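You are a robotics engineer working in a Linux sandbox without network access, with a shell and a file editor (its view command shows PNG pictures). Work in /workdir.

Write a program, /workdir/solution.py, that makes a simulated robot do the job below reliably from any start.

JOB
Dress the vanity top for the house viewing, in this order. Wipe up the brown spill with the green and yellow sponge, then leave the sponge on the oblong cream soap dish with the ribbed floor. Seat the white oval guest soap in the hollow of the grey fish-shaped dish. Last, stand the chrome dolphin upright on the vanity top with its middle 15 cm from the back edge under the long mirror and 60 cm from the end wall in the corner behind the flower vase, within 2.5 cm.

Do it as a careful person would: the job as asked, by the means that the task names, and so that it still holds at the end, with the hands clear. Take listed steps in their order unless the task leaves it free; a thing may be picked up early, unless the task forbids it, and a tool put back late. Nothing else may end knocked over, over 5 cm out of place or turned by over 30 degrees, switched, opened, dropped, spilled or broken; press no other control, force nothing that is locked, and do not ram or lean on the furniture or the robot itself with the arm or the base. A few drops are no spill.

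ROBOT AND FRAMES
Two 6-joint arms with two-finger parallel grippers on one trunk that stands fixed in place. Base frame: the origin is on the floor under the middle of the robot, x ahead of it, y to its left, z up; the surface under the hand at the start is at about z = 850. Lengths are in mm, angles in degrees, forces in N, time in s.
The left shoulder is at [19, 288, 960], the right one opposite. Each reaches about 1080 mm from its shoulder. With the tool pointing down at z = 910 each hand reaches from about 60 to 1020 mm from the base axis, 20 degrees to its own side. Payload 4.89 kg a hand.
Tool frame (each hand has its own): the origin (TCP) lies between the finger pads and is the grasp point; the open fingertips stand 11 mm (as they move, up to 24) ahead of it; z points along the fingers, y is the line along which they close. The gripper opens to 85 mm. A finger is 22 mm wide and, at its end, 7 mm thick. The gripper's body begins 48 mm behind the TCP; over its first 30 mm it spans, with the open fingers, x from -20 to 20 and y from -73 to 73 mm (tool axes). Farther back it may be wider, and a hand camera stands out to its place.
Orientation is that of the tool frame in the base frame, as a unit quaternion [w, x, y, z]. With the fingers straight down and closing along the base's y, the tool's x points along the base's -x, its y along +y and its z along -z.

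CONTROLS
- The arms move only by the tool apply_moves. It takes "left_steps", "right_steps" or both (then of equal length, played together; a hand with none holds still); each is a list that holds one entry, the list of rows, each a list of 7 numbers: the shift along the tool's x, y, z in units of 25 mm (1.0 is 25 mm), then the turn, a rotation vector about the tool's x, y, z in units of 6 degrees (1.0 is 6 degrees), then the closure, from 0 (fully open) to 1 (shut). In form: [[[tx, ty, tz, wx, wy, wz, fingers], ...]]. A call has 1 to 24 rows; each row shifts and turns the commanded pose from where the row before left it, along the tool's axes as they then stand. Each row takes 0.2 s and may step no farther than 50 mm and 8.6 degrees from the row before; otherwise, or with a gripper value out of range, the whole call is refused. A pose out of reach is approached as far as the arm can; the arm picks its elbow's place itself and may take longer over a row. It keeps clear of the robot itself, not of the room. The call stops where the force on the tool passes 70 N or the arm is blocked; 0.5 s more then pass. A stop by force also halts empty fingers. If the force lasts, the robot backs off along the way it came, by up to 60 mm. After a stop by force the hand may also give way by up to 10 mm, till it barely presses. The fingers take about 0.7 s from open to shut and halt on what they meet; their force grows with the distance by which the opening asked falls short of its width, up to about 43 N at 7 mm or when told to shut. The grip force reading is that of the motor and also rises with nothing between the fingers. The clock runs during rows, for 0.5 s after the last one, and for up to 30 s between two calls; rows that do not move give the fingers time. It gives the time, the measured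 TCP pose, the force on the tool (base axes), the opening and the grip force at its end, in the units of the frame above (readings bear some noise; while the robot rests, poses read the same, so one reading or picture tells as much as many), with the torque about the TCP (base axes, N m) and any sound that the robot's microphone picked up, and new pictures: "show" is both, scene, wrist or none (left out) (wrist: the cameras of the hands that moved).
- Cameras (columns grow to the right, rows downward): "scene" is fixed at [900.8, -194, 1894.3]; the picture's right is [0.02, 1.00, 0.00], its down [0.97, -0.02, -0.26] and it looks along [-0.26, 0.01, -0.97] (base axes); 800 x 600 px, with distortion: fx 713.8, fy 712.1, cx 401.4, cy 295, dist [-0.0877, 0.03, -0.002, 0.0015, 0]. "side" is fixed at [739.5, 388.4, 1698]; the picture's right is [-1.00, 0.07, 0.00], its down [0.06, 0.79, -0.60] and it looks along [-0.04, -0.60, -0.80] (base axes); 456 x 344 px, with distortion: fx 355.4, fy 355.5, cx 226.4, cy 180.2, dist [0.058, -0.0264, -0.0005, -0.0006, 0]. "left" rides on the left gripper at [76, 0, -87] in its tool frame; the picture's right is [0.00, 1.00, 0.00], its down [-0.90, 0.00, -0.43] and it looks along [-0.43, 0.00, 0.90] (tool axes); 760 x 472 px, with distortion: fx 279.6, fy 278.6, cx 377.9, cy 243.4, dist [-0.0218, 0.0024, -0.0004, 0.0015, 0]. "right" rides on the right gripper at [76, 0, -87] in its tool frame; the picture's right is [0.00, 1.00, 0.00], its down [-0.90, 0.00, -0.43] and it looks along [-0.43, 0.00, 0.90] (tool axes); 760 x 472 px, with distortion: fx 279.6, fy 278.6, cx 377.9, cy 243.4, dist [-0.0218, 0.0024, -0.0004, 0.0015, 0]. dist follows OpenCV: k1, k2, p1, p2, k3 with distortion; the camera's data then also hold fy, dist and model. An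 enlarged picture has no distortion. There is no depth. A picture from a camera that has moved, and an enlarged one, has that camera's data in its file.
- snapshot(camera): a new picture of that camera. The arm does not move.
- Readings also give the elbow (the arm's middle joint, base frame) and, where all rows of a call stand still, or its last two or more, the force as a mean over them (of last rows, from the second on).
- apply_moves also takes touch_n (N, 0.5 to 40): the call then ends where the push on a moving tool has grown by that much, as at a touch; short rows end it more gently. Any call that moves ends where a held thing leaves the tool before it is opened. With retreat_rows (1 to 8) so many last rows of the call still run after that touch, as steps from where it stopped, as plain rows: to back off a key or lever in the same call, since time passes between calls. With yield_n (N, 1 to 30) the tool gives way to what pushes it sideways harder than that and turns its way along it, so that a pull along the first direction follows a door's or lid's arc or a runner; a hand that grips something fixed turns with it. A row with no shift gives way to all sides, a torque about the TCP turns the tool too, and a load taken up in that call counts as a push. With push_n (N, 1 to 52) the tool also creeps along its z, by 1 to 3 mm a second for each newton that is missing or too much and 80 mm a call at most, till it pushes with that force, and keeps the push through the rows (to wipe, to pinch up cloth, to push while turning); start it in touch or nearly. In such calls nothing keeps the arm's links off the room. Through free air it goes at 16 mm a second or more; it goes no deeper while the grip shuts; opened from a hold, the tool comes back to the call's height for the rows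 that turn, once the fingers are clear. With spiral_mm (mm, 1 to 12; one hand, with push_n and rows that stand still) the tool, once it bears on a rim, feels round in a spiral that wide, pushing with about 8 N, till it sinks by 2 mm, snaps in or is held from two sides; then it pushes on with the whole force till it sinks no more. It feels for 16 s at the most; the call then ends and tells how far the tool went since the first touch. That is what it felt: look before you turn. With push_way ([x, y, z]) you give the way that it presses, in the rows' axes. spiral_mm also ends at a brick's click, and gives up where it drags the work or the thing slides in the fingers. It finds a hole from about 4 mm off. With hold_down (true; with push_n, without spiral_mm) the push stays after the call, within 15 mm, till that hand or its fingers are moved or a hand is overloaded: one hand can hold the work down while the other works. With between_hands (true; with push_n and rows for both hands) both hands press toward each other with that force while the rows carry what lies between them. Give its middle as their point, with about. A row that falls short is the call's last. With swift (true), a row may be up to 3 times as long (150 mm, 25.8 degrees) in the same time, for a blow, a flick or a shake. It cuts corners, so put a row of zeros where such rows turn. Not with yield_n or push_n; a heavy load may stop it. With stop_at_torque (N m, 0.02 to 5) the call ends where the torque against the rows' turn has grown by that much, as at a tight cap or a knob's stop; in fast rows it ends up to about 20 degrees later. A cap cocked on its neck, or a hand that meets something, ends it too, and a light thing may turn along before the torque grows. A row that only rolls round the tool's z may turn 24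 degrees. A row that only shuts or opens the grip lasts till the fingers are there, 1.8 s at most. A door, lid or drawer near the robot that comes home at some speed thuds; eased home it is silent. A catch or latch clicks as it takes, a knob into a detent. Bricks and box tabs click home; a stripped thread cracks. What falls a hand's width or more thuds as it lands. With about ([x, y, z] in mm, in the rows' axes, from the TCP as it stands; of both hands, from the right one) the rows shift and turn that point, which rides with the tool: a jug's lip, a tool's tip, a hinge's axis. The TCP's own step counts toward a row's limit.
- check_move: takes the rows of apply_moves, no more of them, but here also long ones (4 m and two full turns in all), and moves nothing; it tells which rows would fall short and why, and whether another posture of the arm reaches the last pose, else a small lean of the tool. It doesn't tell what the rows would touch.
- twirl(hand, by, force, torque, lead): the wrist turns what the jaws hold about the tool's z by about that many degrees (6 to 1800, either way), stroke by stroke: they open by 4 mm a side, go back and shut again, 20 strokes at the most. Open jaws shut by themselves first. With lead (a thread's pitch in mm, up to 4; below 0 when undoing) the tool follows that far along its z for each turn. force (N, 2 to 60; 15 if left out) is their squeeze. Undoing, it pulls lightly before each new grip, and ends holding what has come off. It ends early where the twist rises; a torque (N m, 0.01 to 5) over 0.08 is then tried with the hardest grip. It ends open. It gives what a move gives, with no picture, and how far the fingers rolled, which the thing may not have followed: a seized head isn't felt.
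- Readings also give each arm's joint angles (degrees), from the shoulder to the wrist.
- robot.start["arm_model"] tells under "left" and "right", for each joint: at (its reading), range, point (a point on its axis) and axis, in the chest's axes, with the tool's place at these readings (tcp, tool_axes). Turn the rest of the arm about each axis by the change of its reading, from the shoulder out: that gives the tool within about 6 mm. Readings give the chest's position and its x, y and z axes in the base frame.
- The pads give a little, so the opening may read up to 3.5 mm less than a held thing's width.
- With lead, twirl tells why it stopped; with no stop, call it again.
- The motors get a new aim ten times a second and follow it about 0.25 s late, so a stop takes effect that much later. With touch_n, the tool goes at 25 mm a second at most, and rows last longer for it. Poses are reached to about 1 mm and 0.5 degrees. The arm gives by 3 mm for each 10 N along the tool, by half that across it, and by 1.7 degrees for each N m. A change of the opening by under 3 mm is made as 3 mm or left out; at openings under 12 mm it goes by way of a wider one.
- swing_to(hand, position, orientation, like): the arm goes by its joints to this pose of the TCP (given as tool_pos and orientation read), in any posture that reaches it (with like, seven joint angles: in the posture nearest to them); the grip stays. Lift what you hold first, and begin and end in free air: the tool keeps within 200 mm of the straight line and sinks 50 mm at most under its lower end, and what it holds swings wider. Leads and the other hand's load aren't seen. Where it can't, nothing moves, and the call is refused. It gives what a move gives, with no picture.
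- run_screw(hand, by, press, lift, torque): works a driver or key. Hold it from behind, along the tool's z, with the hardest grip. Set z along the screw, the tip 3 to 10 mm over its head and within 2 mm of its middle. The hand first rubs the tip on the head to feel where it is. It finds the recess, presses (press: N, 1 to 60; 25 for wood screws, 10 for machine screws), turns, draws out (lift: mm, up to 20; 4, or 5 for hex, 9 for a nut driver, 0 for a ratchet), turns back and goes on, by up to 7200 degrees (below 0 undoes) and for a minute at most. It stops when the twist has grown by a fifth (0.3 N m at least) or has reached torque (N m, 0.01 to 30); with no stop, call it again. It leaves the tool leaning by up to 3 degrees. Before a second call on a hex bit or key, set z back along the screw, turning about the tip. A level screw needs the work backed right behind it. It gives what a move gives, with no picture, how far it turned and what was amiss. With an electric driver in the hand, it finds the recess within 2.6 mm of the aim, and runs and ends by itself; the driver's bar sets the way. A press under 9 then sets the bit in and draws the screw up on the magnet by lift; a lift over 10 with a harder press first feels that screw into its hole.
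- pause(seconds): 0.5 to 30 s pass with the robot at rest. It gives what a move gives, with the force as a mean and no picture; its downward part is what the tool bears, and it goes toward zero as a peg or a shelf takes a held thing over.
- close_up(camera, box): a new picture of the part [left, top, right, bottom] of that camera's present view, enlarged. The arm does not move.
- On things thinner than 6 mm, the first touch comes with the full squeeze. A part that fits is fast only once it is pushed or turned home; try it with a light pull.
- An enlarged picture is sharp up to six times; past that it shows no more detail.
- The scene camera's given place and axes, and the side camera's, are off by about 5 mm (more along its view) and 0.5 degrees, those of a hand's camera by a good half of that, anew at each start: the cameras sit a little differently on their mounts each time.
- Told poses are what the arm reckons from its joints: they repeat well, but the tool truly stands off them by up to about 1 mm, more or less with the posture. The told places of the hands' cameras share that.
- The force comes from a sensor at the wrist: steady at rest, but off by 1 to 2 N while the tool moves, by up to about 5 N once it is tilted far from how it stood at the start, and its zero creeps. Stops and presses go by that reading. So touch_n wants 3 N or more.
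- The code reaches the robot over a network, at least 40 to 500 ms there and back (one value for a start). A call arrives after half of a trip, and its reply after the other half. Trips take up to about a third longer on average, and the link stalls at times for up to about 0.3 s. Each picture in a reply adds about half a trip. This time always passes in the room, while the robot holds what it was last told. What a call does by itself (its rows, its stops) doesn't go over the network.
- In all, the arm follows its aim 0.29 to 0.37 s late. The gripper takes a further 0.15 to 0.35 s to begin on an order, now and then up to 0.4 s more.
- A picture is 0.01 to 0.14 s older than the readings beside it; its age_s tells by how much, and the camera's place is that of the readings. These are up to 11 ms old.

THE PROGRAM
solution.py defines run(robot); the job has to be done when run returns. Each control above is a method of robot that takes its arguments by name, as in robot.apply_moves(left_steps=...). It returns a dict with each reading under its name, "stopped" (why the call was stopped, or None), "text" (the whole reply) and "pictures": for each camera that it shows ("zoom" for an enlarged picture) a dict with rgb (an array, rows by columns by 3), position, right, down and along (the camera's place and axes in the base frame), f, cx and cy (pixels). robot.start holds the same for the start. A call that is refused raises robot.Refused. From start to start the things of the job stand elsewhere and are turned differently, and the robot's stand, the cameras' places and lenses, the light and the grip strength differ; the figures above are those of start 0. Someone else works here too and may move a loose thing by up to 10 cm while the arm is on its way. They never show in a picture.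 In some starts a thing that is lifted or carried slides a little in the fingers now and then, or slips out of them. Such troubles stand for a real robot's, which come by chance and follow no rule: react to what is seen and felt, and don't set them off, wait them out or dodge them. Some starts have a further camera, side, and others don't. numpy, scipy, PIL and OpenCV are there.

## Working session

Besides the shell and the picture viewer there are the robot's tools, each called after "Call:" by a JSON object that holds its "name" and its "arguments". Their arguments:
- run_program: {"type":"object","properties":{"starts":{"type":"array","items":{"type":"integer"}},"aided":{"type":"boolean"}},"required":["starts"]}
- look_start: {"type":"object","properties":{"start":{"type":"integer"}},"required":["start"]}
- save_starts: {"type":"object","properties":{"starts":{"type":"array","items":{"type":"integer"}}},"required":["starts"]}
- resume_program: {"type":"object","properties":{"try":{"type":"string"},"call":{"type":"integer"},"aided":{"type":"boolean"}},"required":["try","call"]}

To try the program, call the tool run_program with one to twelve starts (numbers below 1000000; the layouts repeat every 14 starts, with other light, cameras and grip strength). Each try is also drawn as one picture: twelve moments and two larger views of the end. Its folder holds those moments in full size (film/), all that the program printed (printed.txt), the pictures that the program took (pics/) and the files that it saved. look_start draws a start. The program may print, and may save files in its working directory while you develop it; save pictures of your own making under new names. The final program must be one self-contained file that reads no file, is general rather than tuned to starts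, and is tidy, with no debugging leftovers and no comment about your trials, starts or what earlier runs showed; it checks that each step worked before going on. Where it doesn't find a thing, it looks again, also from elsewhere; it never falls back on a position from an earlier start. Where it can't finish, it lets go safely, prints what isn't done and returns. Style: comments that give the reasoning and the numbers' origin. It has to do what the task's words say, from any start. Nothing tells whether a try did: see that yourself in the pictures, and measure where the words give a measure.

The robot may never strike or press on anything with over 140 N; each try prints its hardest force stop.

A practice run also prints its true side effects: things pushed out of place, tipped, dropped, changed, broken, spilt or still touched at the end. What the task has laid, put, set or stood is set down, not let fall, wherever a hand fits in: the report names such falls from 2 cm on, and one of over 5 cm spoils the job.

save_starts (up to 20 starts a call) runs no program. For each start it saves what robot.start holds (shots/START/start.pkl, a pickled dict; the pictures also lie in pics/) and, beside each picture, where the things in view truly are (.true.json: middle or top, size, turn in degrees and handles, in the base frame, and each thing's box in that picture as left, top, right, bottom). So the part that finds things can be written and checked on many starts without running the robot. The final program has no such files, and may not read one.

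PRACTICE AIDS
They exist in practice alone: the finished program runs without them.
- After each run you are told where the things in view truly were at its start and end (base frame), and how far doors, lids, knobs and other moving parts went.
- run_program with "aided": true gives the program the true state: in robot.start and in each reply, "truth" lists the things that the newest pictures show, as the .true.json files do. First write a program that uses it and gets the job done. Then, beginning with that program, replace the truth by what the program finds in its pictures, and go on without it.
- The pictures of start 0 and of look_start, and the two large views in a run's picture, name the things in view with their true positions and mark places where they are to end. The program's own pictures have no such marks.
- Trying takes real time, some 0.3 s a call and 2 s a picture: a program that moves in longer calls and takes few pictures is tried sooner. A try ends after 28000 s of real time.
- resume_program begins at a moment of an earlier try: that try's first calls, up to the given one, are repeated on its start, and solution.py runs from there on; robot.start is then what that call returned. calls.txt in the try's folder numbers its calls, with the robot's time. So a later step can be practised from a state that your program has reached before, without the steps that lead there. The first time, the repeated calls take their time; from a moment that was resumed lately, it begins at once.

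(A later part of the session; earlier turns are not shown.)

View /workdir/runs/017_start92/film.png

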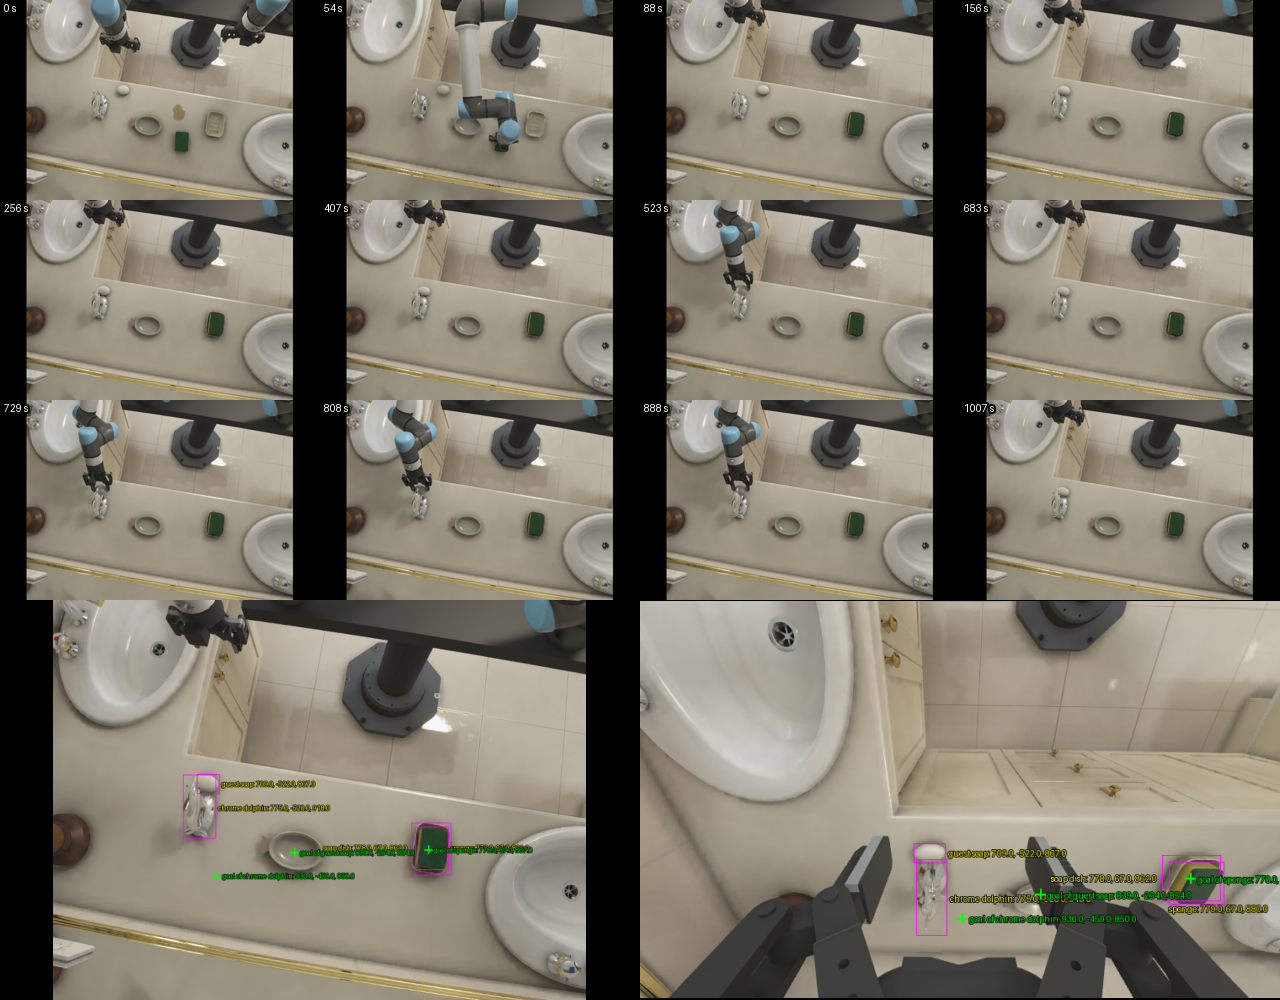

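View /workdir/runs/017_start105/film.png

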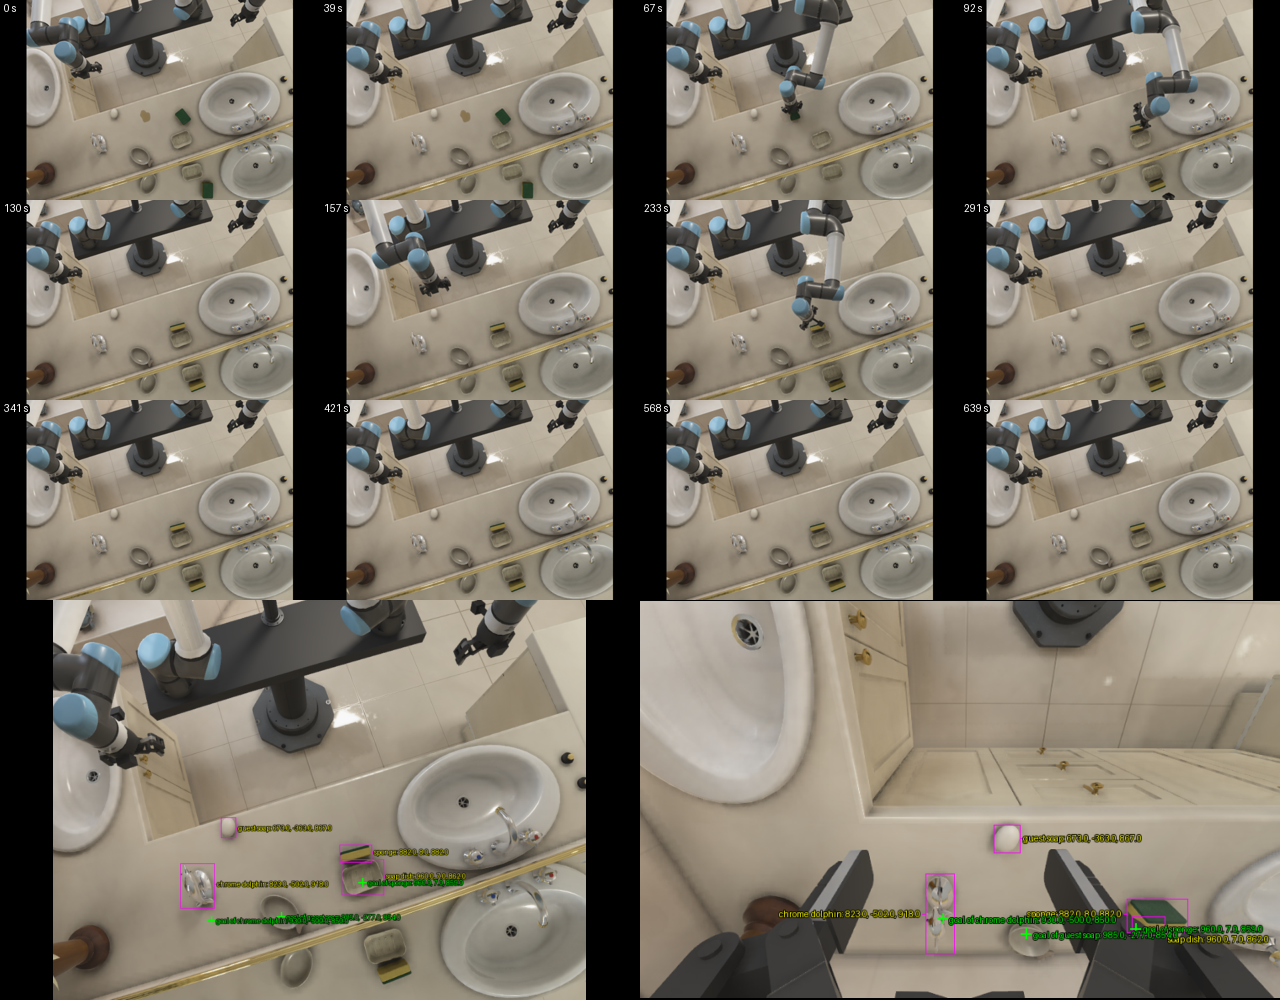

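```bash
cd /workdir && ls . src && cat build.sh && wc -l src/* && sed -n 1,330p solution.py
```

```text
.:
build.sh
dev
pics
runs
shots
solution.py
src
src_aided
src_v10
src_v9
start0

src:
a_head.py
b_see.py
c_room.py
d_plan.py
e_job.py
z_aided.py
z_dev.py
z_fault.py
z_fault2.py
z_vase.py
#!/bin/sh
cd /workdir && cat src/a_head.py src/b_see.py src/c_room.py src/d_plan.py src/e_job.py $1 > solution.py && python -m py_compile solution.py && rm -rf __pycache__ && wc -l solution.py
   97 src/a_head.py
  208 src/b_see.py
  333 src/c_room.py
  251 src/d_plan.py
  375 src/e_job.py
   64 src/z_aided.py
   83 src/z_dev.py
   32 src/z_fault.py
   22 src/z_fault2.py
    8 src/z_vase.py
 1473 total
"""Dress the vanity top: wipe the spill, put sponge and soap on their dishes, stand the dolphin.

Lengths are in mm and angles in degrees, in the robot's base frame.
A *spot* is [x, y, z, yaw] of a thing: the middle of its underside and the way of its long axis.
A *pose* is [x, y, z, yaw, roll, pitch] of a tool: 0, 0, 0 points straight down with the camera
toward the robot, and pitch turns about the line along which the fingers close.
"""
import itertools
from collections import Counter
from contextlib import suppress
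from dataclasses import dataclass

import cv2
import numpy as np
from scipy.spatial import cKDTree
from scipy.spatial.transform import Rotation

TOP = 850.0                                    # height of the vanity top
DEPTH = 450.0                                  # of the top, from back edge to front edge
BASIN = 1270.0                                 # from the end wall to the rim of the basin
FROM_BACK, FROM_END = 150.0, 600.0             # where the dolphin's middle is to stand
SPONGE, SOAP, DOLPHIN = "sponge", "guest soap", "dolphin"
RIBBED, FISH = "ribbed dish", "fish dish"
DISH_OF = {SPONGE: RIBBED, SOAP: FISH}

# The things' sizes, measured in rectified close-ups: length, width, height, corner radius.
SIZE = {SPONGE: (92, 62, 32, 8), SOAP: (63, 45, 33, 22), DOLPHIN: (139, 64, 136, 30),
        RIBBED: (123.5, 88.5, 23, 25), FISH: (134, 92, 28, 45)}
# How far above the top a thing rests in its dish. The sponge is wider than the ribbed floor and
# lies on the sloping walls.
SEAT = {SPONGE: 12.0, SOAP: 4.0}


class Mishap(Exception):
    """A step did not go as planned; the step is begun again from a fresh look."""


# ------------------------------------------------------------------------------------ geometry

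def wrap(angle, period=360.0):
    return (angle + period / 2) % period - period / 2


def heading(yaw):
    yaw = np.radians(yaw)
    return np.stack([np.cos(yaw), np.sin(yaw)], -1)


def length(vectors):
    return np.linalg.norm(vectors, axis=-1)


def unit(vectors):
    return vectors / np.maximum(length(vectors), 1e-9)[..., None]


def combinations(*choices):
    return np.array(list(itertools.product(*choices)), float)


def turned(points, yaw):
    """Points (2D or 3D) turned about the vertical."""
    cos, sin = np.cos(np.radians(yaw)), np.sin(np.radians(yaw))
    out = np.array(points, float)
    out[..., 0], out[..., 1] = (cos * out[..., 0] - sin * out[..., 1],
                                sin * out[..., 0] + cos * out[..., 1])
    return out


def placed(points, spot):
    """Points given in a thing's own axes, for the thing standing at this spot."""
    return turned(points, spot[3]) + spot[:3]


DOWN = np.diag([-1.0, 1.0, -1.0])


def tool_axes(poses):
    return Rotation.from_euler("ZXY", poses[..., 3:] * [1, 1, -1], degrees=True).as_matrix() @ DOWN


def raised(places, by):
    """Spots or poses moved up."""
    return places + by * np.eye(places.shape[-1])[2]


def effort(a, b):
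    """How long the move between two poses is; a degree takes as long as 4 mm."""
    return np.maximum(length((b - a)[..., :3]), 4 * length((b - a)[..., 3:]))


def sampled(corners, step):
    """The poses along a path, at most `step` apart by effort, without the first one."""
    legs = [np.linspace(a, b, int(effort(a, b) / step) + 2)[1:]
            for a, b in zip(corners, corners[1:]) if effort(a, b) > 0.1]
    return np.vstack(legs or [corners[-1]])


# -------------------------------------------------------------------------------------- seeing

def behind_balls(eye, points, centres, radii):
    """Whether the sight line from the eye to each point passes through one of the balls."""
    to_ball = centres - eye
    far = length(to_ball) > radii + 15                     # leaves out the camera's own housing
    edge = np.sqrt(1 - (radii[far] / length(to_ball[far])) ** 2)
    return (unit(points - eye) @ unit(to_ball[far]).T > edge).any(-1)


class Picture:
    """A picture freed of distortion, as the cues that tell the things from the beige top.

    The cues are logarithms, so their differences do not depend on brightness or colour cast.
    They are NaN outside the picture and behind the given balls (the arms and their load).
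    `shift` corrects the camera's told place, and `askew` bounds the error of its axes (radians).
    """

    def __init__(self, data, balls=None, shift=0.0, askew=0.0):
        self.eye, self.focal, self.askew = np.add(data["position"], shift), data["f"], askew
        lens = np.array([[data["f"], 0, data["cx"]], [0, data["fy"], data["cy"]], [0, 0, 1]])
        self.matrix = lens @ [data["right"], data["down"], data["along"]]
        size = data["rgb"].shape[1::-1]
        bending = np.array(data["dist"])
        maps = cv2.initUndistortRectifyMap(lens, bending, None, lens, size, cv2.CV_32F)
        logs = np.log(cv2.GaussianBlur(np.float32(data["rgb"]), (0, 0), 0.6) + 8)
        logs = cv2.remap(logs, *maps, cv2.INTER_LINEAR, borderValue=(np.nan,) * 3)
        red, green, blue = cv2.split(logs)
        self.cues = {"light": (green + blue) / 2, "green": green - red, "brown": red - blue}
        # The sponge is blanked out where it would mislead. Its pad (0.3 to 0.5 greener than all
        # else) has edges like a rim; its foam (0.6 yellower, the spill 0.25) passes for spill.
        for cue, colour, excess in (("light", green - red, 0.2), ("brown", green - blue, 0.4)):
            sponge = np.uint8(colour > np.nanmedian(colour) + excess)
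            self.cues[cue][cv2.dilate(sponge, np.ones((5, 5))) > 0] = np.nan
        if balls is not None:
            column, row = np.meshgrid(*(np.arange(1.5, side, 4) for side in size))
            rays = np.dstack([column, row, np.ones_like(row)]) @ np.linalg.inv(self.matrix).T
            hidden = np.uint8(behind_balls(self.eye, self.eye + rays, *balls))
            for values in self.cues.values():
                values[cv2.resize(hidden, size, interpolation=cv2.INTER_NEAREST) > 0] = np.nan

    def sample(self, cue, points, shifts=np.zeros((1, 3))):
        """The cue at each of the points (columns), moved by each of the shifts (rows)."""
        across, down, depth = (np.float32(self.matrix @ shifts.T)[:, :, None]
                               + np.float32(self.matrix @ (points - self.eye).T)[:, None])
        depth = np.maximum(depth, 1e-3)
        return cv2.remap(self.cues[cue], across / depth, down / depth, cv2.INTER_LINEAR,
                         borderValue=np.nan)

    def doubt(self, spot):
        """How far off a place on the top may be when it is read from this picture."""
        sight = self.eye - spot[:3]
        return 2 + self.askew * (sight @ sight) / sight[2]


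def mount_error(picture, tcp, axes, gap):
    """How far a hand's camera sits from its told place, in tool axes.

    Each open finger shows a light strip on its near face (x = 11), 1.7 to 7 mm out from the pad
    and ending at z = -26. The shift that lays these edges on the picture is the error.
    """
    edges = [((11, 1.7, z), (0, 1, 0)) for z in range(-24, 8, 2)]
    edges += [((11, 7, z), (0, -1, 0)) for z in range(-24, -8, 2)]
    edges += [((11, y, -26), (0, 0, 1)) for y in np.linspace(2.7, 6, 12)]
    points, inward = np.array(edges, float).transpose(1, 0, 2)
    points[:, 1] += gap / 2
    points, inward = (np.r_[one, one * (1, -1, 1)] @ axes.T for one in (points, inward))
    shift = np.zeros(3)
    for reach, step in ((12, 0.8), (1.2, 0.15)):
        shifts = shift + combinations(*[np.arange(-reach, reach + 0.01, step)] * 3)
        strip, beside = (picture.sample("light", tcp + points + aside * inward, shifts)
                         for aside in (0.2 + 0.8 * step, -0.2 - 0.8 * step))
        scores = mean_seen(np.tanh((strip - beside) / 0.8), 1)
        shift = shifts[scores.argmax()]
    return -shift @ axes if scores.max() > 0.3 else np.zeros(3)      # a true fit scores over 0.4


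def rounded(long, wide, corner, count):
    """Evenly spaced points round an oblong with rounded corners."""
    angle = np.arange(0.5, 361)
    ring = heading(angle) * corner + np.sign(heading(angle)) * (np.array([long, wide]) / 2 - corner)
    run = np.r_[0, np.cumsum(length(np.diff(ring, axis=0)))]
    at = np.linspace(0, run[-1], count, endpoint=False)
    return np.c_[np.interp(at, run, ring[:, 0]), np.interp(at, run, ring[:, 1])]


def marks(name, spot):
    """Points round a thing that must be in view for it to be found."""
    long, wide, high, corner = SIZE[name]
    ring = rounded(long + 12, wide + 12, corner, 16)
    return placed(np.r_[np.c_[ring, np.full(16, high)], np.c_[ring, np.zeros(16)]], spot)


# The dolphin's body from tail to nose (along, height, radius), from a rectified side view.
SPINE = np.array([(-53, 24, 5), (-52, 42, 6.5), (-46, 62, 9.5), (-35, 80, 13.5), (-19, 96, 16.5),
                  (0, 107, 18.5), (18, 113, 17), (35, 116, 12), (47, 117, 5.5), (68, 117, 2)])
EYES = np.array([(38, 14, 117), (38, -14, 117)])


def outline(name, eye, count):
    """A thing's outline as seen from the eye, in its own axes: points and the way out from each."""
    long, wide, high, corner = SIZE[name]
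    circle = heading(np.linspace(0, 360, count, endpoint=False))
    if name == SOAP:                          # an ellipsoid: a sphere's horizon, stretched
        half = np.array([long, wide, high]) / 2
        eye = eye / half - (0, 0, 1)
        across = np.linalg.svd(eye[None])[2][1:]
        horizon = eye / (eye @ eye) + np.sqrt(1 - 1 / (eye @ eye)) * circle @ across
        return (horizon + (0, 0, 1)) * half, unit(horizon / half)
    ring = {FISH: circle * (long / 2, wide / 2), DOLPHIN: circle * (56.5, 32) - (12.5, 0)}.get(name)
    if ring is None:
        ring = rounded(long, wide, corner, count)
    points = np.c_[ring, np.full(count, 6 if name == DOLPHIN else high)]
    along = np.roll(points, -1, 0) - np.roll(points, 1, 0)
    if name == SPONGE:                        # on the near side the 6 mm green pad shows its edge
        points[np.cross(along, eye - points)[:, 2] < 0, 2] -= 6
    out = unit(np.cross(along, eye - points))
    if name == DOLPHIN:                       # its oval foot, and both flanks of its body
        at = np.linspace(0, len(SPINE) - 1, count // 2)
        x, z, radius = (np.interp(at, range(len(SPINE)), column) for column in SPINE.T)
        spine = np.c_[x, 0 * x, z]
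        flank = unit(np.cross(np.gradient(spine, axis=0), eye - spine))
        points = np.r_[points, spine + radius[:, None] * flank, spine - radius[:, None] * flank]
        out = np.r_[out, flank, -flank]
        free = ~behind_balls(eye, points + 2 * out, spine, radius)
        inward = circle[::count // 8] @ np.linalg.svd(eye[None] - EYES[0])[2][1:]
        points = np.vstack([points[free], *(EYES[:, None] - 2.3 * inward)])
        out = np.r_[out[free], inward, inward]
    return points, out


def mean_seen(values, share):
    """The mean of each row's known values; a row with under this share known counts for less."""
    seen = np.isfinite(values)
    return np.where(seen, values, 0).sum(1) / np.maximum(seen.sum(1), share * values.shape[1])


def match(picture, name, spot, shifts, rough):
    """How well the thing shows (0 to 1) at the spot moved by each shift, roughly or exactly."""
    points, out = outline(name, turned(picture.eye - spot[:3], -spot[3]), 24 if rough else 48)
    step = max(2.2 if rough else 1.5, 1.2 * length(picture.eye - spot[:3]) / picture.focal)
    probes = points + np.multiply.outer([-9, *step * np.arange(-1.5, 2)], out)
    values = picture.sample("green" if name == SPONGE else "light",
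                            placed(probes.reshape(-1, 3), spot), shifts)
    core, inner, edge, outer, beyond = np.split(values, 5, axis=1)
    if name in (RIBBED, FISH):                # a thin bright rim between shaded walls
        rim = 2 * np.maximum(edge, outer) - beyond if rough else 2 * edge - outer
        return mean_seen(np.tanh((rim - inner) / 0.1), 0.75)
    # Greener or brighter than what lies around it, by about half of this.
    contrast = {SPONGE: 0.5, SOAP: 0.2, DOLPHIN: 0.12}[name]
    shows = np.tanh((inner + edge - outer - beyond) / contrast)
    # Shade and reflections turn an edge round in places; such an edge counts half.
    score = mean_seen(np.maximum(shows, -0.5 * shows), 0.75)
    if name == SPONGE:
        return score
    # Inside its outline the soap is smooth (under 0.04); the chrome is full of reflections (0.1).
    busy = mean_seen(np.minimum(abs(np.diff(core[:, ::1 if rough else 2], 2)), 0.2), 0.1)
    return score * np.interp(busy, (0.05, 0.09), (1, 0) if name == SOAP else (0, 1))


def best_match(picture, name, spot, turns, shifts, rough=False):
    scores = np.array([match(picture, name, spot + [0, 0, 0, by], shifts, rough) for by in turns])
    turn, shift = np.unravel_index(scores.argmax(), scores.shape)
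    return scores.max(), spot + np.r_[shifts[shift], turns[turn]]


def square(reach, step):
    return combinations(*[np.arange(-reach, reach + 0.01, step)] * 2, [0])


def track(picture, name, spot, reach=9):
    """The score and spot of a thing that is known to within `reach` and about 20 degrees."""
    _, spot = best_match(picture, name, spot, range(-20, 21, 4), square(reach, 1.5))
    return best_match(picture, name, spot, range(-4, 5), square(2, 0.5))


def search(picture, name, places):
    """The score and spot of a thing that is at one of these places, turned any way."""
    # The outline depends on the line of sight, so it is worked out anew for each 100 mm tile.
    _, tile = np.unique(places // 100, axis=0, return_inverse=True)
    found = []
    for group in (places[tile == index] for index in range(tile.max() + 1)):
        middle = group.mean(0)
        found += [best_match(picture, name, np.r_[middle, yaw], (-10, 0, 10), group - middle, True)
                  for yaw in range(0, 360 if name == DOLPHIN else 180, 30)]
    found.sort(key=lambda pair: -pair[0])
    return max((track(picture, name, spot) for _, spot in found[:10]), key=lambda pair: pair[0])


def dark_line(pictures, yaws, distances, span):
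    """The score, direction and distance of the shaded crease where a wall stands on the top.

    The crease is sought `distances` away from the robot toward each yaw, over `span` to the left.
    """
    best = -np.inf, None, None
    for yaw in yaws:
        line = turned(combinations([0], span, [TOP]), yaw)
        score = 0
        for picture in pictures:
            near, crease, far = (
                picture.sample("light", line, turned(np.outer(distances + aside, [1, 0, 0]), yaw))
                for aside in (-18, 0, 18))
            darker = np.tanh((np.minimum(near, far) - crease) / 0.15)
            score += mean_seen(darker, 0.4) / len(pictures)
        if score.max() > best[0]:
            best = score.max(), yaw, distances[score.argmax()]
    return best

# ------------------------------------------------------------------------------------- the map

# Each thing as upright blocks in its own axes: middle along it, half length, half width, foot,
# top and corner radius. The dolphin (nose toward +x) is its foot, its tail and its body. The
# fish's tail is given at both ends, so that it need not be told from the head.
BLOCKS = {name: [(0, long / 2, wide / 2, 0, high, corner)]
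          for name, (long, wide, high, corner) in SIZE.items()}
BLOCKS[DOLPHIN] = [(-12, 58, 32, 0, 20, 28), (-52, 18, 30, 0, 90, 10), (10, 60, 22, 62, 136, 18)]
BLOCKS[FISH].append((0, 91, 20, 0, 29, 4))

# The score from which a match is the thing itself: just above what the rest of the scene scores
# with that outline. The order is that of the search: what is easiest to tell goes first, and its
# place is then ruled out for the others.
SURE = {SPONGE: 0.52, RIBBED: 0.48, FISH: 0.48, SOAP: 0.75, DOLPHIN: 0.63}
CLOSE_LOOK = 7.0        # a look whose doubt is under this is exact enough to work by
MOVED = 140.0           # how far to search: someone may move a thing by 100 mm


class Room:
    """What is known of the vanity: its walls, the things that stand on it and the spill."""

    def __init__(self):
        self.spots, self.doubts = {}, {}      # a thing in a hand is not listed
        self.spill = None                     # the brown places, on a 2 mm grid
```

```bash
cd /workdir && sed -n 330,640p solution.py
```

```text
        self.spill = None                     # the brown places, on a 2 mm grid
        self.yaw = 0.0                        # the way from the robot squarely to the mirror
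        self.back = self.end = None           # the back edge that way, the end wall to its right

    def from_walls(self, points):
        """Distances of points from the back edge and from the end wall."""
        ahead, left = np.moveaxis(turned(points[..., :2], -self.yaw), -1, 0)
        return self.back - ahead, self.end + left

    def at(self, from_back, from_end, height=0.0):
        ahead, left, up = np.broadcast_arrays(self.back - from_back, from_end - self.end, height)
        return turned(np.stack([ahead, left, TOP + up], -1), self.yaw)

    def grid(self, step):
        """Places all over the stretch of the top that lies between the vase and the basin."""
        return self.at(*np.meshgrid(np.arange(44, DEPTH - 9, step), np.arange(330, BASIN, step)))

    def margin(self, points):
        """How far inside the vanity top points lie, from its long edges and from the basin."""
        from_back, from_end = self.from_walls(points)
        return np.min([from_back, DEPTH - from_back, BASIN - from_end], 0)

    def others(self, *spare):
        return [name for name in self.spots if name not in spare]

    def distance(self, points, names):
        """Distance of points from the nearest of these things (below 0 inside)."""
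        nearest = np.full(points.shape[:-1], np.inf)
        for name in names:
            spot = self.spots[name]
            x, y, z = np.moveaxis(turned(points - spot[:3], -spot[3]), -1, 0)
            for middle, long, wide, foot, top, corner in BLOCKS[name]:
                flat = np.hypot(np.maximum(abs(x - middle) - long + corner, 0),
                                np.maximum(abs(y) - wide + corner, 0)) - corner
                over = np.maximum(foot - z, z - top)
                outside = np.hypot(np.maximum(flat, 0), np.maximum(over, 0))
                nearest = np.minimum(nearest, outside + np.minimum(np.maximum(flat, over), 0))
        return nearest

    def clearance(self, centres, radii, spare=()):
        """The least gap between each set of balls and the walls, the vase and the things."""
        gap = self.distance(centres, self.others(*spare))
        if self.back is not None:
            from_back, from_end = self.from_walls(centres)
            height = centres[..., 2] - TOP
            # Above the 170 mm splashback the mirror's frame and a power point stand out.
            wall = np.minimum(from_back, from_end) - np.where(height > 140, 25, 5)
            # The corner belongs to the vase. Its lilies begin 465 mm up and spread 300 mm from
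            # its axis (triangulated from two views).
            corner = np.hypot(np.maximum(from_back - 165, 0), np.maximum(from_end - 185, 0))
            lilies = np.hypot(np.maximum(corner - 300, 0), np.maximum(465 - height, 0))
            gap = np.min([gap, wall, corner - 90, lilies], 0)
        return (gap - radii).min(-1)

    def crowding(self, places, name, spare=()):
        """By how much a thing on the top under these places would be too near an edge or a thing.

        A finger needs 25 mm beside it.
        """
        below = places[..., :3] * (1, 1, 0) + (0, 0, TOP + 10)
        apart = self.distance(below, self.others(name, *spare)) - SIZE[name][0] / 2
        return np.maximum(25 - apart, 0) + np.maximum(90 - self.margin(below), 0)

    def in_sight(self, eyes, points, names, margin=4.0):
        """Whether the sight lines from the eyes to the points pass these things."""
        slope = (eyes - points) / (eyes - points)[..., 2:]
        tallest = max((SIZE[name][2] for name in names), default=0)
        return np.all([self.distance(points + up * slope, names) > margin
                       for up in range(0, tallest + 1, 15)], 0)

    def shows(self, picture, name):
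        """Whether the thing would be well in view if it were still at its spot."""
        spot = self.spots[name]
        points = marks(name, spot)
        seen = np.isfinite(picture.sample("green", points)[0])
        if name != DOLPHIN and DOLPHIN in self.spots:     # the only thing tall enough to hide one
            seen &= self.in_sight(picture.eye, points, [DOLPHIN])
        return seen.mean() > 0.75 and unit(picture.eye - spot[:3])[2] > 0.55

    def dishes_under(self, name, spot):
        """The dishes that a sponge or soap at this spot lies in or on."""
        def under(dish):                      # beside a dish it tucks at most 12 mm under the rim
            offset = turned((spot - self.spots[dish])[:2], -self.spots[dish][3])
            return length(offset / (np.add(SIZE[dish][:2], SIZE[name][1]) / 2 - 12)) < 1

        return [dish for dish in DISH_OF.values()
                if name in DISH_OF and dish in self.spots and under(dish)]

    def rested(self, name, spot):
        """The spot, at the height of what the thing would rest on there."""
        return np.r_[spot[:2], TOP + (SEAT[name] if self.dishes_under(name, spot) else 0), spot[3]]

    def places_for(self, name, reach):
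        """The places within reach of a thing's last spot that no other thing rules out."""
        places = self.grid(4).reshape(-1, 3)
        if name in self.spots:
            places = places[length((places - self.spots[name][:3])[:, :2]) < reach]
        shared = DISH_OF.values() if name in DISH_OF else DISH_OF if name != DOLPHIN else ()
        return places[self.distance(places + (0, 0, 15), self.others(name, *shared)) > 8]

    def locate(self, picture, name, reach=0.0):
        """Seeks a thing at its last spot and within reach of it, and notes it if it shows."""
        last, found = self.spots.get(name), []
        if last is not None:
            slack = min(self.doubts[name] + picture.doubt(last), 27)
            found.append(track(picture, name, last, slack))
        places = self.places_for(name, reach)
        if len(places):
            found.append(search(picture, name, places))
        score, spot = max(found, key=lambda pair: pair[0])
        rested = self.rested(name, spot)
        if rested[2] != spot[2]:
            score, spot = track(picture, name, rested, 15)
        if score < SURE[name]:
            return False
        if last is not None and name != DOLPHIN:          # alike at both ends: keep to the same one
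            spot[3] = last[3] + wrap(spot[3] - last[3], 180)
        # A rough look does not overrule a closer one, unless it shows that the thing has moved.
        doubt = picture.doubt(spot)
        if (last is None or doubt < max(self.doubts[name], CLOSE_LOOK)
                or length(spot[:2] - last[:2]) > doubt + self.doubts[name]):
            self.spots[name], self.doubts[name] = spot, doubt
        return True

    def stains(self, picture, places):
        """Which places of a grid can be seen, and which of those are brown.

        The spill is 0.3 browner than the top around it, and shadows are under 0.1 browner.
        """
        brown = picture.sample("brown", places[0], places[:, 0] - places[0, 0])
        margin = 4 + picture.doubt(places.mean((0, 1)))
        seen = np.isfinite(brown) & self.in_sight(picture.eye, places, self.others(), margin)
        if not seen.any():
            return seen, seen
        return seen, seen & (brown > np.median(brown[seen]) + 0.16)

    def find_spill(self, picture):
        """Notes the largest brown patch on the top, if it is more than a few drops."""
        places = self.grid(2)
        _, patches = cv2.connectedComponents(np.uint8(self.stains(picture, places)[1]))
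        sizes = np.bincount(patches.ravel(), patches.ravel() > 0)
        if sizes.max() > 100:
            self.spill = places[patches == sizes.argmax(), :2]


def hand_balls(gap):
    """The hand as balls (x, y, z, radius in tool axes), from pictures of it at three openings."""
    tip = np.interp(gap, [38, 59, 85], [24, 20, 12])
    finger = [(x, gap / 2 + 6, tip - back, 8) for x in (-4, 4) for back in (7, 20, 32)]
    finger += [(0, gap / 2 + 17, tip - 48, 16), (0, gap / 4 + 38, -62, 16), (0, 54, -82, 17),
               (0, 16, -70, 25)]
    column = [(0, 0, z, 41) for z in range(-115, -276, -40)]
    fittings = [(81, 0, -99, 21), (52, 0, -115, 10), (-42, 0, -101, 22)]    # camera, stalk, box
    return np.array(finger + [(x, -y, z, r) for x, y, z, r in finger] + column + fittings)


# The things that are carried, as balls in their own axes.
BALLS = {SPONGE: [(x, y, 16, 17) for x in (-34, -11, 11, 34) for y in (-19, 0, 19)],
         SOAP: [(x, y, 17, 17) for x, y in ((-16, 0), (16, 0), (0, -8), (0, 8))],
         DOLPHIN: [(x, y, 12, 12) for x in (-60, -40, -12, 16, 34) for y in (-21, 21)]
         + [(-50, 0, 55, 20), (-25, 0, 105, 30), (15, 0, 105, 28), (52, 0, 116, 18)]}


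@dataclass
class Grasp:
    """How a thing sits in the hand."""
    name: str
    yaw: float            # the tool's yaw less the thing's
    pitch: float          # the tool's pitch while the thing is level
    point: np.ndarray     # the TCP in the thing's axes
    width: float          # of the thing between the fingers, unsqueezed
    origin: np.ndarray = None     # the spot from which it was taken

    def in_tool(self, points):
        return (points - self.point) @ tool_axes(np.array([0, 0, 0, self.yaw, 0, self.pitch]))

    def balls(self):
        balls = np.array(BALLS[self.name], float)
        return np.c_[self.in_tool(balls[:, :3]), balls[:, 3]]

    def poses(self, spots, roll=0.0, pitch=0.0):
        """Tool poses that put the thing at these spots, tipped by roll and pitch."""
        spots = np.atleast_2d(spots)
        poses = np.zeros((len(spots), 6))
        poses[:, 3], poses[:, 4], poses[:, 5] = spots[:, 3] + self.yaw, roll, self.pitch + pitch
        poses[:, :3] = spots[:, :3] - tool_axes(poses) @ self.in_tool(np.zeros(3))
        return poses

    def spot(self, pose):
        """Where the thing is with the tool at this pose."""
        return np.r_[pose[:3] + tool_axes(pose) @ self.in_tool(np.zeros(3)), pose[3] - self.yaw]


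# ------------------------------------------------------------------------------------- the arm

class Arm:
    """One arm: its geometry, its latest readings and its plain moves."""

    def __init__(self, robot, side):
        self.robot, self.side, self.reply = robot, side, robot.start
        self.closure, self.grasp = 0.0, None
        self.mount = mount_error(Picture(robot.start["pictures"][side]), self.reading("tool_pos"),
                                 self.axes, self.gap)
        # Joints 2, 3 and 4 turn in one upright plane; the wrist stands off to its side.
        model = robot.start["arm_model"][side]
        point, across = np.array(model["point"]), np.array(model["axis"][1])
        roll_axis = np.array(model["axis"][6])
        self.base = point[0] + robot.start["chest position"]
        self.upper, self.fore = length(np.cross([point[3] - point[1], point[4] - point[3]], across))
        self.offset = (point[5] - point[0]) @ across
        self.link = length(np.cross(point[6] - point[5], roll_axis))
        self.tool = abs((model["tcp"] - point[5]) @ roll_axis)
        self.roll_limit = model["range"][6][1] - 8

    def reading(self, name):
        return self.reply[f"{self.side}_{name}"]

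    @property
    def gap(self):
        return self.reading("finger_gap")

    @property
    def loaded(self):
        """Whether the fingers press on something; with nothing between them they read 0.2 N."""
        return self.reading("finger_force") > 2 and self.gap > 18

    @property
    def axes(self):
        return Rotation.from_quat(np.roll(self.reading("orientation"), -1)).as_matrix()

    @property
    def pose(self):
        angles = Rotation.from_matrix(self.axes @ DOWN).as_euler("ZXY", degrees=True) * [1, 1, -1]
        return self.unwound(np.r_[self.reading("tool_pos"), angles][None])[0]

    def wrist(self, poses):
        """The wrist's middle, the forearm's end, the way the arm points and the last joint."""
        axes = tool_axes(poses)
        wrist = poses[:, :3] - self.tool * axes[:, :, 2]
        x, y, _ = (wrist - self.base).T
        way = np.degrees(np.arctan2(y, x) - np.arcsin(np.clip(self.offset / np.hypot(x, y), -1, 1)))
        across = np.c_[heading(way + 90), 0 * way]
        link = unit(np.cross(axes[:, :, 2], across))
        roll = np.degrees(np.arctan2((axes[:, :, 1] * link).sum(1), -(axes[:, :, 0] * link).sum(1)))
        roll = way - poses[:, 3] + wrap(roll - way + poses[:, 3])
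        bend = wrist - self.link * link
        return wrist, bend, bend - self.offset * across, roll

    def unwound(self, poses):
        """The same poses, with whole turns of yaw taken out so that the last joint is in range."""
        poses = poses.copy()
        poses[:, 3] += 360 * np.round(self.wrist(poses)[3] / 360)
        return poses

    def holding(self, grasp, spot):
        """The pose in which this grasp holds its thing at the spot."""
        return self.unwound(grasp.poses(spot))[0]

    def slack(self, poses):
        """By how much the arm could stretch farther at these poses (below 0: out of reach)."""
        _, _, forearm, roll = self.wrist(poses)
        slack = self.upper + self.fore - length(forearm - self.base)
        return np.where(abs(roll) > self.roll_limit, -99.0, slack)

    def balls(self, poses, gap, grasp):
        """Hand, wrist and load as balls: centres for each pose, and radii."""
        local = np.vstack([hand_balls(gap)] + ([grasp.balls()] if grasp else []))
        centres = poses[:, None, :3] + local[:, :3] @ tool_axes(poses).transpose(0, 2, 1)
        wrist, bend, forearm, _ = self.wrist(poses)
        links = [wrist + share * (bend - wrist) for share in (0.6, 1.2)]
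        links += [bend + share * (forearm - bend) for share in (0.4, 0.8, 1.2)]
        links += [forearm + back * unit(self.base - forearm) for back in (70, 140)]
        return (np.concatenate([np.stack(links, 1), centres], 1),
                np.r_[[48.0] * len(links), local[:, 3]])

    def cover(self):
        """Balls round all of the arm that may hide the top from a camera, as it now stands."""
        centres, radii = self.balls(self.pose[None], self.gap, self.grasp)
        if self.grasp:                        # a load may sit a little otherwise than it was taken
            radii[-len(BALLS[self.grasp.name]):] += 3
        forearm = np.linspace(self.wrist(self.pose[None])[2][0], self.reading("elbow"), 8)
        return np.r_[centres[0], forearm], np.r_[radii + 5, [60] * len(forearm)]

    def send(self, rows, **options):
        self.reply = self.robot.apply_moves(**{f"{self.side}_steps": [rows]}, **options)
        return self.reply["stopped"]

    def follow(self, corners, step=32.0, **options):
        """Goes through these poses by `step` mm a row. Returns why it was stopped, or None."""
        poses = sampled([self.pose, *corners], step)
        for first in range(0, len(poses), 24):
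            here, axes, rows = self.pose[:3], self.axes, []
            for pose in poses[first:first + 24]:
                new_axes = tool_axes(pose)
                turn = Rotation.from_matrix(axes.T @ new_axes).as_rotvec(degrees=True)
                shift = axes.T @ (pose[:3] - here)
                if length(shift) > 50 or length(turn) > 8.6:
                    return "the arm fell behind its path"
                rows.append([*map(float, shift / 25), *map(float, turn / 6), self.closure])
                here, axes = pose[:3], new_axes
            if self.send(rows, **options):
                return self.reply["stopped"]
        return None

    def set_gap(self, gap):
        """Drives the fingers toward this opening and waits for them."""
        self.closure = float(np.clip(1 - gap / 85, 0, 1))
        self.send([[0.0] * 6 + [self.closure]])


# ------------------------------------------------------------------------------------ planning
```

```bash
cd /workdir && sed -n 640,890p solution.py
```

```text
# ------------------------------------------------------------------------------------ planning

@dataclass(frozen=True)
class Handling:
    """How one kind of thing is gripped, carried and set down."""
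    height: float       # of the TCP over the thing's underside
    squeeze: float      # the opening asked for while it is held
    hover: float        # how high it is lifted; low, so that it comes to no harm if it slips
    sides: tuple        # ways to grip it: tool yaw less the thing's, width there, cost
    shifts: tuple       # of the grip along the thing
    tip: float          # how far it may be tipped when it is let go
    pace: float         # mm a row while it is carried


HANDLING = {
    # By the upper two thirds, so that the fingertips stay off the top while it wipes and above
    # the rim when it lies in the dish. 42 mm squeeze it with about 6 N.
    SPONGE: Handling(35, 42, 38, ((0, 65, 0), (180, 65, 0)), (0, -12, 12), 20, 22),
    # The fingertips end 9 mm under its widest girth. End to end it is held less surely.
    SOAP: Handling(29, 0, 42, ((0, 46, 0), (180, 46, 0), (90, 64, 60), (270, 64, 60)),
                   (0,), 12, 18),
    # By the thickest part of the body, which is above the foot's middle, so that it hangs upright.
    DOLPHIN: Handling(112, 0, 20, ((0, 37, 0), (180, 37, 0)), (0,), 0, 13),
}
NO_WAY = 1e4            # the cost of a pose that is out of reach or would hit something


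def opening(grasp):
    """The opening with which the fingers come down round a thing."""
    return min(85.0, grasp.width + (40 if grasp.name == DOLPHIN else 24))


def clearance(room, arm, poses, gap, grasp=None, spare=()):
    """The least gap that hand, wrist and load leave at each pose."""
    centres, radii = arm.balls(poses, gap, grasp)
    own = len(radii) - (len(BALLS[grasp.name]) if grasp else 0)
    # The top's height is known exactly, so a gap there counts thrice. The load may touch it.
    over_top = 3 * (centres[:, :own, 2] - radii[:own] - TOP).min(1)
    return np.minimum(room.clearance(centres, radii, spare), over_top)


def strain(room, arm, poses, rise, gap, grasp=None, spare=()):
    """The cost of coming straight down to each pose from `rise` above it."""
    slack = np.minimum(arm.slack(poses), arm.slack(raised(poses, rise)))
    cost = np.where(slack < 4, NO_WAY, np.maximum(15 - slack, 0))
    within = cost < NO_WAY
    if within.any():
        least = np.min([clearance(room, arm, raised(poses[within], up), gap, grasp, spare)
                        for up in (0, rise / 2, rise)], 0)
        cost[within] += np.where(least < -3, NO_WAY, 0.5 * np.maximum(14 - least, 0) ** 2)
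    return cost


def rise_for(grasp):
    """How far above the grip the open fingertips pass 12 mm over the thing."""
    return SIZE[grasp.name][2] - grasp.point[2] + 32


def grip_strain(room, arm, grasp):
    """The cost of bringing the open hand down round the thing where it now lies."""
    spot = room.spots[grasp.name]
    dishes = room.dishes_under(grasp.name, spot)
    if grasp.name == SOAP and FISH in dishes:             # would pinch the dish's wall with it
        return NO_WAY
    return strain(room, arm, arm.holding(grasp, spot)[None], rise_for(grasp), opening(grasp),
                  spare=(grasp.name, *dishes))[0]


def plan_release(room, arm, grasp, target):
    """The best pose for setting the held thing down at the target spot, and its cost."""
    name, tip = grasp.name, HANDLING[grasp.name].tip
    if name == DOLPHIN:                       # may face any way, but best as it stood
        turns, costs = np.arange(-180, 180, 15), 0.3 * abs(np.arange(-180, 180, 15))
    else:                                     # lies along its dish, either way round
        turns = np.add.outer([0, 180], [0, -6, 6]).ravel()
        costs = 3 * abs(wrap(turns, 180))
    tips = np.arange(-tip, tip + 1, 4)
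    index, roll, pitch = combinations(range(len(turns)), tips, tips[abs(tips) <= 8]).T
    index = index.astype(int)
    poses = arm.unwound(grasp.poses(target + np.outer(turns[index], [0, 0, 0, 1]), roll, pitch))
    cost = costs[index] + 4 * abs(roll) + 5 * abs(pitch)
    cost += strain(room, arm, poses, max(HANDLING[name].hover, rise_for(grasp)), grasp.width + 8,
                   grasp, (name, DISH_OF.get(name)))
    return poses[cost.argmin()], cost.min()


def plan_wipe(room, arm, grasp, spill):
    """The ends of the stroke that rubs most of the spill and touches nothing, and its cost."""
    middle = (spill.min(0) + spill.max(0)) / 2
    spill = spill[::len(spill) // 80 + 1]
    along = np.arange(-60, 61, 10)
    best = None, NO_WAY
    for yaw, way in itertools.product(range(0, 360, 20), (90, 0)):
        for aside in (0, -10, 10, -20, 20):
            places = middle + aside * heading(yaw + way + 90) + np.outer(along, heading(yaw + way))
            spots = np.c_[places, np.full((len(along), 2), (TOP, yaw))]
            poses = grasp.poses(spots)
            poses[:, 3] = arm.unwound(poses)[len(along) // 2, 3]
            if arm.slack(raised(poses, 20)).max() < 8:
                break
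            free = ((arm.slack(raised(poses, 20)) > 8) & (room.margin(places) > 35)
                    & (clearance(room, arm, poses, 46, grasp, (SPONGE,)) > 9))
            runs = np.split(np.arange(len(along)), np.flatnonzero(~free))
            run = max((run[free[run]] for run in runs), key=len)
            if len(run) < 4:
                continue
            # A bit of the spill is done once 40 mm of the sponge's inner part have passed over it.
            under = abs(turned(spill[:, None] - places[run], -yaw)) < (42, 24)
            rubbed = np.minimum(under.all(2).sum(1) / 4, 1)
            cost = (300 * (1 - rubbed.mean()) + 3 * (len(along) - len(run)) + 0.3 * abs(aside)
                    + 0.05 * abs(poses[0, 3] - arm.pose[3]))
            if cost < best[1]:
                best = poses[run[[0, -1]]], cost
    return best


def plan_grasp(room, arms, name, target, spill, tried):
    """The arm and grasp that serve best for picking the thing up and all that follows, or None."""
    how, spot = HANDLING[name], room.spots[name]
    options = []
    for arm, (yaw, width, cost), shift in itertools.product(arms, how.sides, how.shifts):
        for pitch in range(-40, 41, 10):
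            # Leaning fingers reach less deep, so the TCP goes lower and their tips stay central.
            lean = np.radians(pitch)
            point = np.r_[shift, 0, how.height] - np.r_[14 * np.sin(lean) * heading(yaw),
                                                        14 * (1 - np.cos(lean))]
            grasp = Grasp(name, yaw, pitch, point, width)
            total = (cost + 1.5 * abs(shift) + 0.03 * pitch ** 2 + grip_strain(room, arm, grasp)
                     + 0.03 * effort(arm.pose, arm.holding(grasp, spot))
                     + 10 * tried[name, arm.side, yaw, pitch] ** 2)
            options.append((total, arm, grasp))
    best, least = None, NO_WAY
    for cost, arm, grasp in sorted(options, key=lambda option: option[0]):
        if cost < least:
            cost += plan_release(room, arm, grasp, target)[1]
        if cost < least and len(spill):
            # A first stroke that is fair will do; what it leaves gets a stroke of its own.
            cost += max(plan_wipe(room, arm, grasp, spill)[1] - 60, 0)
        if cost < least:
            best, least = (arm, grasp), cost
    return best


def plan_nudge(room, arms, name):
    """The arm and the stroke with which the shut fingertips push a thing to a better place.

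    That is the middle of its dish if it lies on this, or else 45 mm out into the open.
    """
    spot, dish = room.spots[name], DISH_OF.get(name)
    if dish in room.dishes_under(name, spot):             # the fingertips pass just over the rim
        shifts, costs, height = [room.spots[dish][:2] - spot[:2]], [0], SIZE[dish][2] + 2
    else:
        shifts, height = 45 * heading(np.arange(0, 360, 15)), 10
        start, *later = (room.crowding(spot[:3] + np.pad(share * shifts, ((0, 0), (0, 1))), name)
                         for share in (0, 0.3, 1))
        costs = np.where(later[0] > start + 1, NO_WAY, 10 * later[1])
    ring = turned(rounded(*SIZE[name][:2], SIZE[name][3], 24), spot[3])
    # The push comes from a flat side of the fingers, which lies 11 or 7 mm from their middle.
    turn, pitch = combinations((0, 90, 180, 270), range(-40, 41, 10)).T
    flank = np.where(turn % 180, 7, 11)
    best, least = None, NO_WAY
    for arm, (shift, cost) in itertools.product(arms, zip(shifts, costs)):
        way = unit(shift)
        tips = spot[:2] + np.outer((ring @ way).min() - flank, way)
        poses = np.c_[tips, TOP + height + 11 * abs(np.sin(np.radians(pitch))),
                      turn + np.degrees(np.arctan2(way[1], way[0])), 0 * turn, pitch]
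        poses[:, :3] -= 24 * tool_axes(poses)[:, :, 2]    # shut, they end 24 mm ahead of the TCP
        first, last = (arm.unwound(poses) + np.r_[by, 0, 0, 0, 0] for by in (-12 * way, shift))
        total = (cost + 0.03 * pitch ** 2 + 0.03 * effort(arm.pose, first)
                 + strain(room, arm, first, 45, 0) + strain(room, arm, last, 45, 0, None, (name,)))
        if total.min() < least:
            best, least = (arm, first[total.argmin()], last[total.argmin()]), total.min()
    if best is None:
        raise Mishap(f"the {name} can be neither gripped nor pushed free")
    return best


# Ways round what is in the way: how much higher, how far aside in x and y, how much turned, and
# whether as a bow through one waypoint (0) or as out, along and back (1).
DETOURS = combinations((0, 25, 60, 110, 170), range(-180, 181, 20), range(-180, 181, 90),
                       range(-120, 121, 30), (0, 1))


def plan_route(room, arm, goal, spare=()):
    """The corners of a short clear path to the goal, or None.

    A load is kept low and away from the top's edges and from other things, in case it slips.
    """
    ends = np.array([arm.pose, goal])
    at_ends = clearance(room, arm, ends, arm.gap, arm.grasp, spare)

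    def free(poses):
        # 10 mm of room all the way, save close to an end that has less itself.
        wanted = np.minimum(10, (at_ends - 1 + 0.1 * effort(poses[:, None], ends)).min(1))
        good = clearance(room, arm, poses, arm.gap, arm.grasp, spare) >= wanted
        if arm.grasp:
            good &= room.margin(poses) >= min(50, room.margin(ends).min() - 1)
        return good & (arm.slack(poses) >= min(3, arm.slack(ends).min() - 1))

    up, x, y, turn, spread = DETOURS.T
    # Each end is left upward and a little toward the shoulder, which keeps the hand in reach.
    first, last = (end + np.outer(np.maximum(ends[:, 2].min() + up - end[2], 0),
                                  [*0.4 * unit(arm.base[:2] - end[:2]), 1, 0, 0, 0])
                   for end in ends)
    via = (first + last) / 2 + np.c_[x, y, abs(first - last)[:, 2] / 2, turn, 0 * x, 0 * x]
    along = (last - first) * np.outer(spread, [0.5, 0.5, 0, 0, 0, 0])
    paths = np.stack(np.broadcast_arrays(ends[0], first, via - along, via + along, last, goal), 1)
    legs = effort(paths[:, :-1], paths[:, 1:])
    cost = legs.sum(1) + abs(DETOURS) @ [0.1, 0.1, 0.1, 0.5, 10]
    if arm.grasp:
        passed = np.linspace(paths[:, :-1, :3], paths[:, 1:, :3], 11)[1::2]
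        cost += 20 * up + (legs * room.crowding(passed, arm.grasp.name, spare).mean(0)).sum(1) / 15
    for batch in np.array_split(paths[cost.argsort()], 50):
        for path in batch[free(batch[:, 1:5].reshape(-1, 6)).reshape(-1, 4).all(1)]:
            if free(sampled(path, 12)).all():
                return path[1:]
    return None


CAMERA = np.array([76.0, 0.0, -87.0])                            # on the hand, in tool axes
CAMERA_AXES = np.array([[0, 1, 0], [-0.9, 0, -0.43], [-0.43, 0, 0.9]])    # right, down, along


def plan_view(room, arm, points, near, subject=None):
    """Poses close to `near` from which the hand's camera looks down on the points, best first."""
    if arm.grasp:                             # a load stays low and level
        rises, pitches = (0, 6), (arm.grasp.pitch,)
    else:
        rises, pitches = (50, 90, 140), (near[5], near[5] / 2, 0, -15, 15)
    steps = range(-160, 161, 40)
    x, y, up, turn, pitch = combinations(steps, steps, rises, (0, -45, 45, -90, 90), pitches).T
    poses = np.c_[near[:3] + np.c_[x, y, up], near[3] + turn, 0 * x, pitch]
    poses = poses[(arm.slack(poses) > 6) & (room.margin(poses) > 70 if arm.grasp else True)]
    axes = tool_axes(poses)
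    local = (points - poses[:, None, :3]) @ axes
    right, down, along = np.moveaxis((local - CAMERA) @ CAMERA_AXES.T, -1, 0)
    balls = np.vstack([hand_balls(arm.gap)] + ([arm.grasp.balls()] if arm.grasp else []))
    seen = ((abs(right) < 1.2 * along) & (abs(down) < 0.8 * along)
            & ~behind_balls(CAMERA, local, balls[:, :3], balls[:, 3] + 6))
    eyes = poses[:, :3] + axes @ CAMERA
    if DOLPHIN in room.spots and subject != DOLPHIN:      # the only thing tall enough to hide one
        seen &= room.in_sight(eyes[:, None], points, [DOLPHIN])
    sight = unit(eyes - points.mean(0))
    cost = (400 * (1 - seen.mean(1)) + 250 * (1 - sight[:, 2]) + 0.15 * effort(poses, near)
            + 0.05 * effort(poses, arm.pose))
    if arm.grasp:
        cost += room.crowding(poses, arm.grasp.name)
    poses = poses[cost.argsort()[:300]]
    return poses[clearance(room, arm, poses, arm.gap, arm.grasp) > 12]
```

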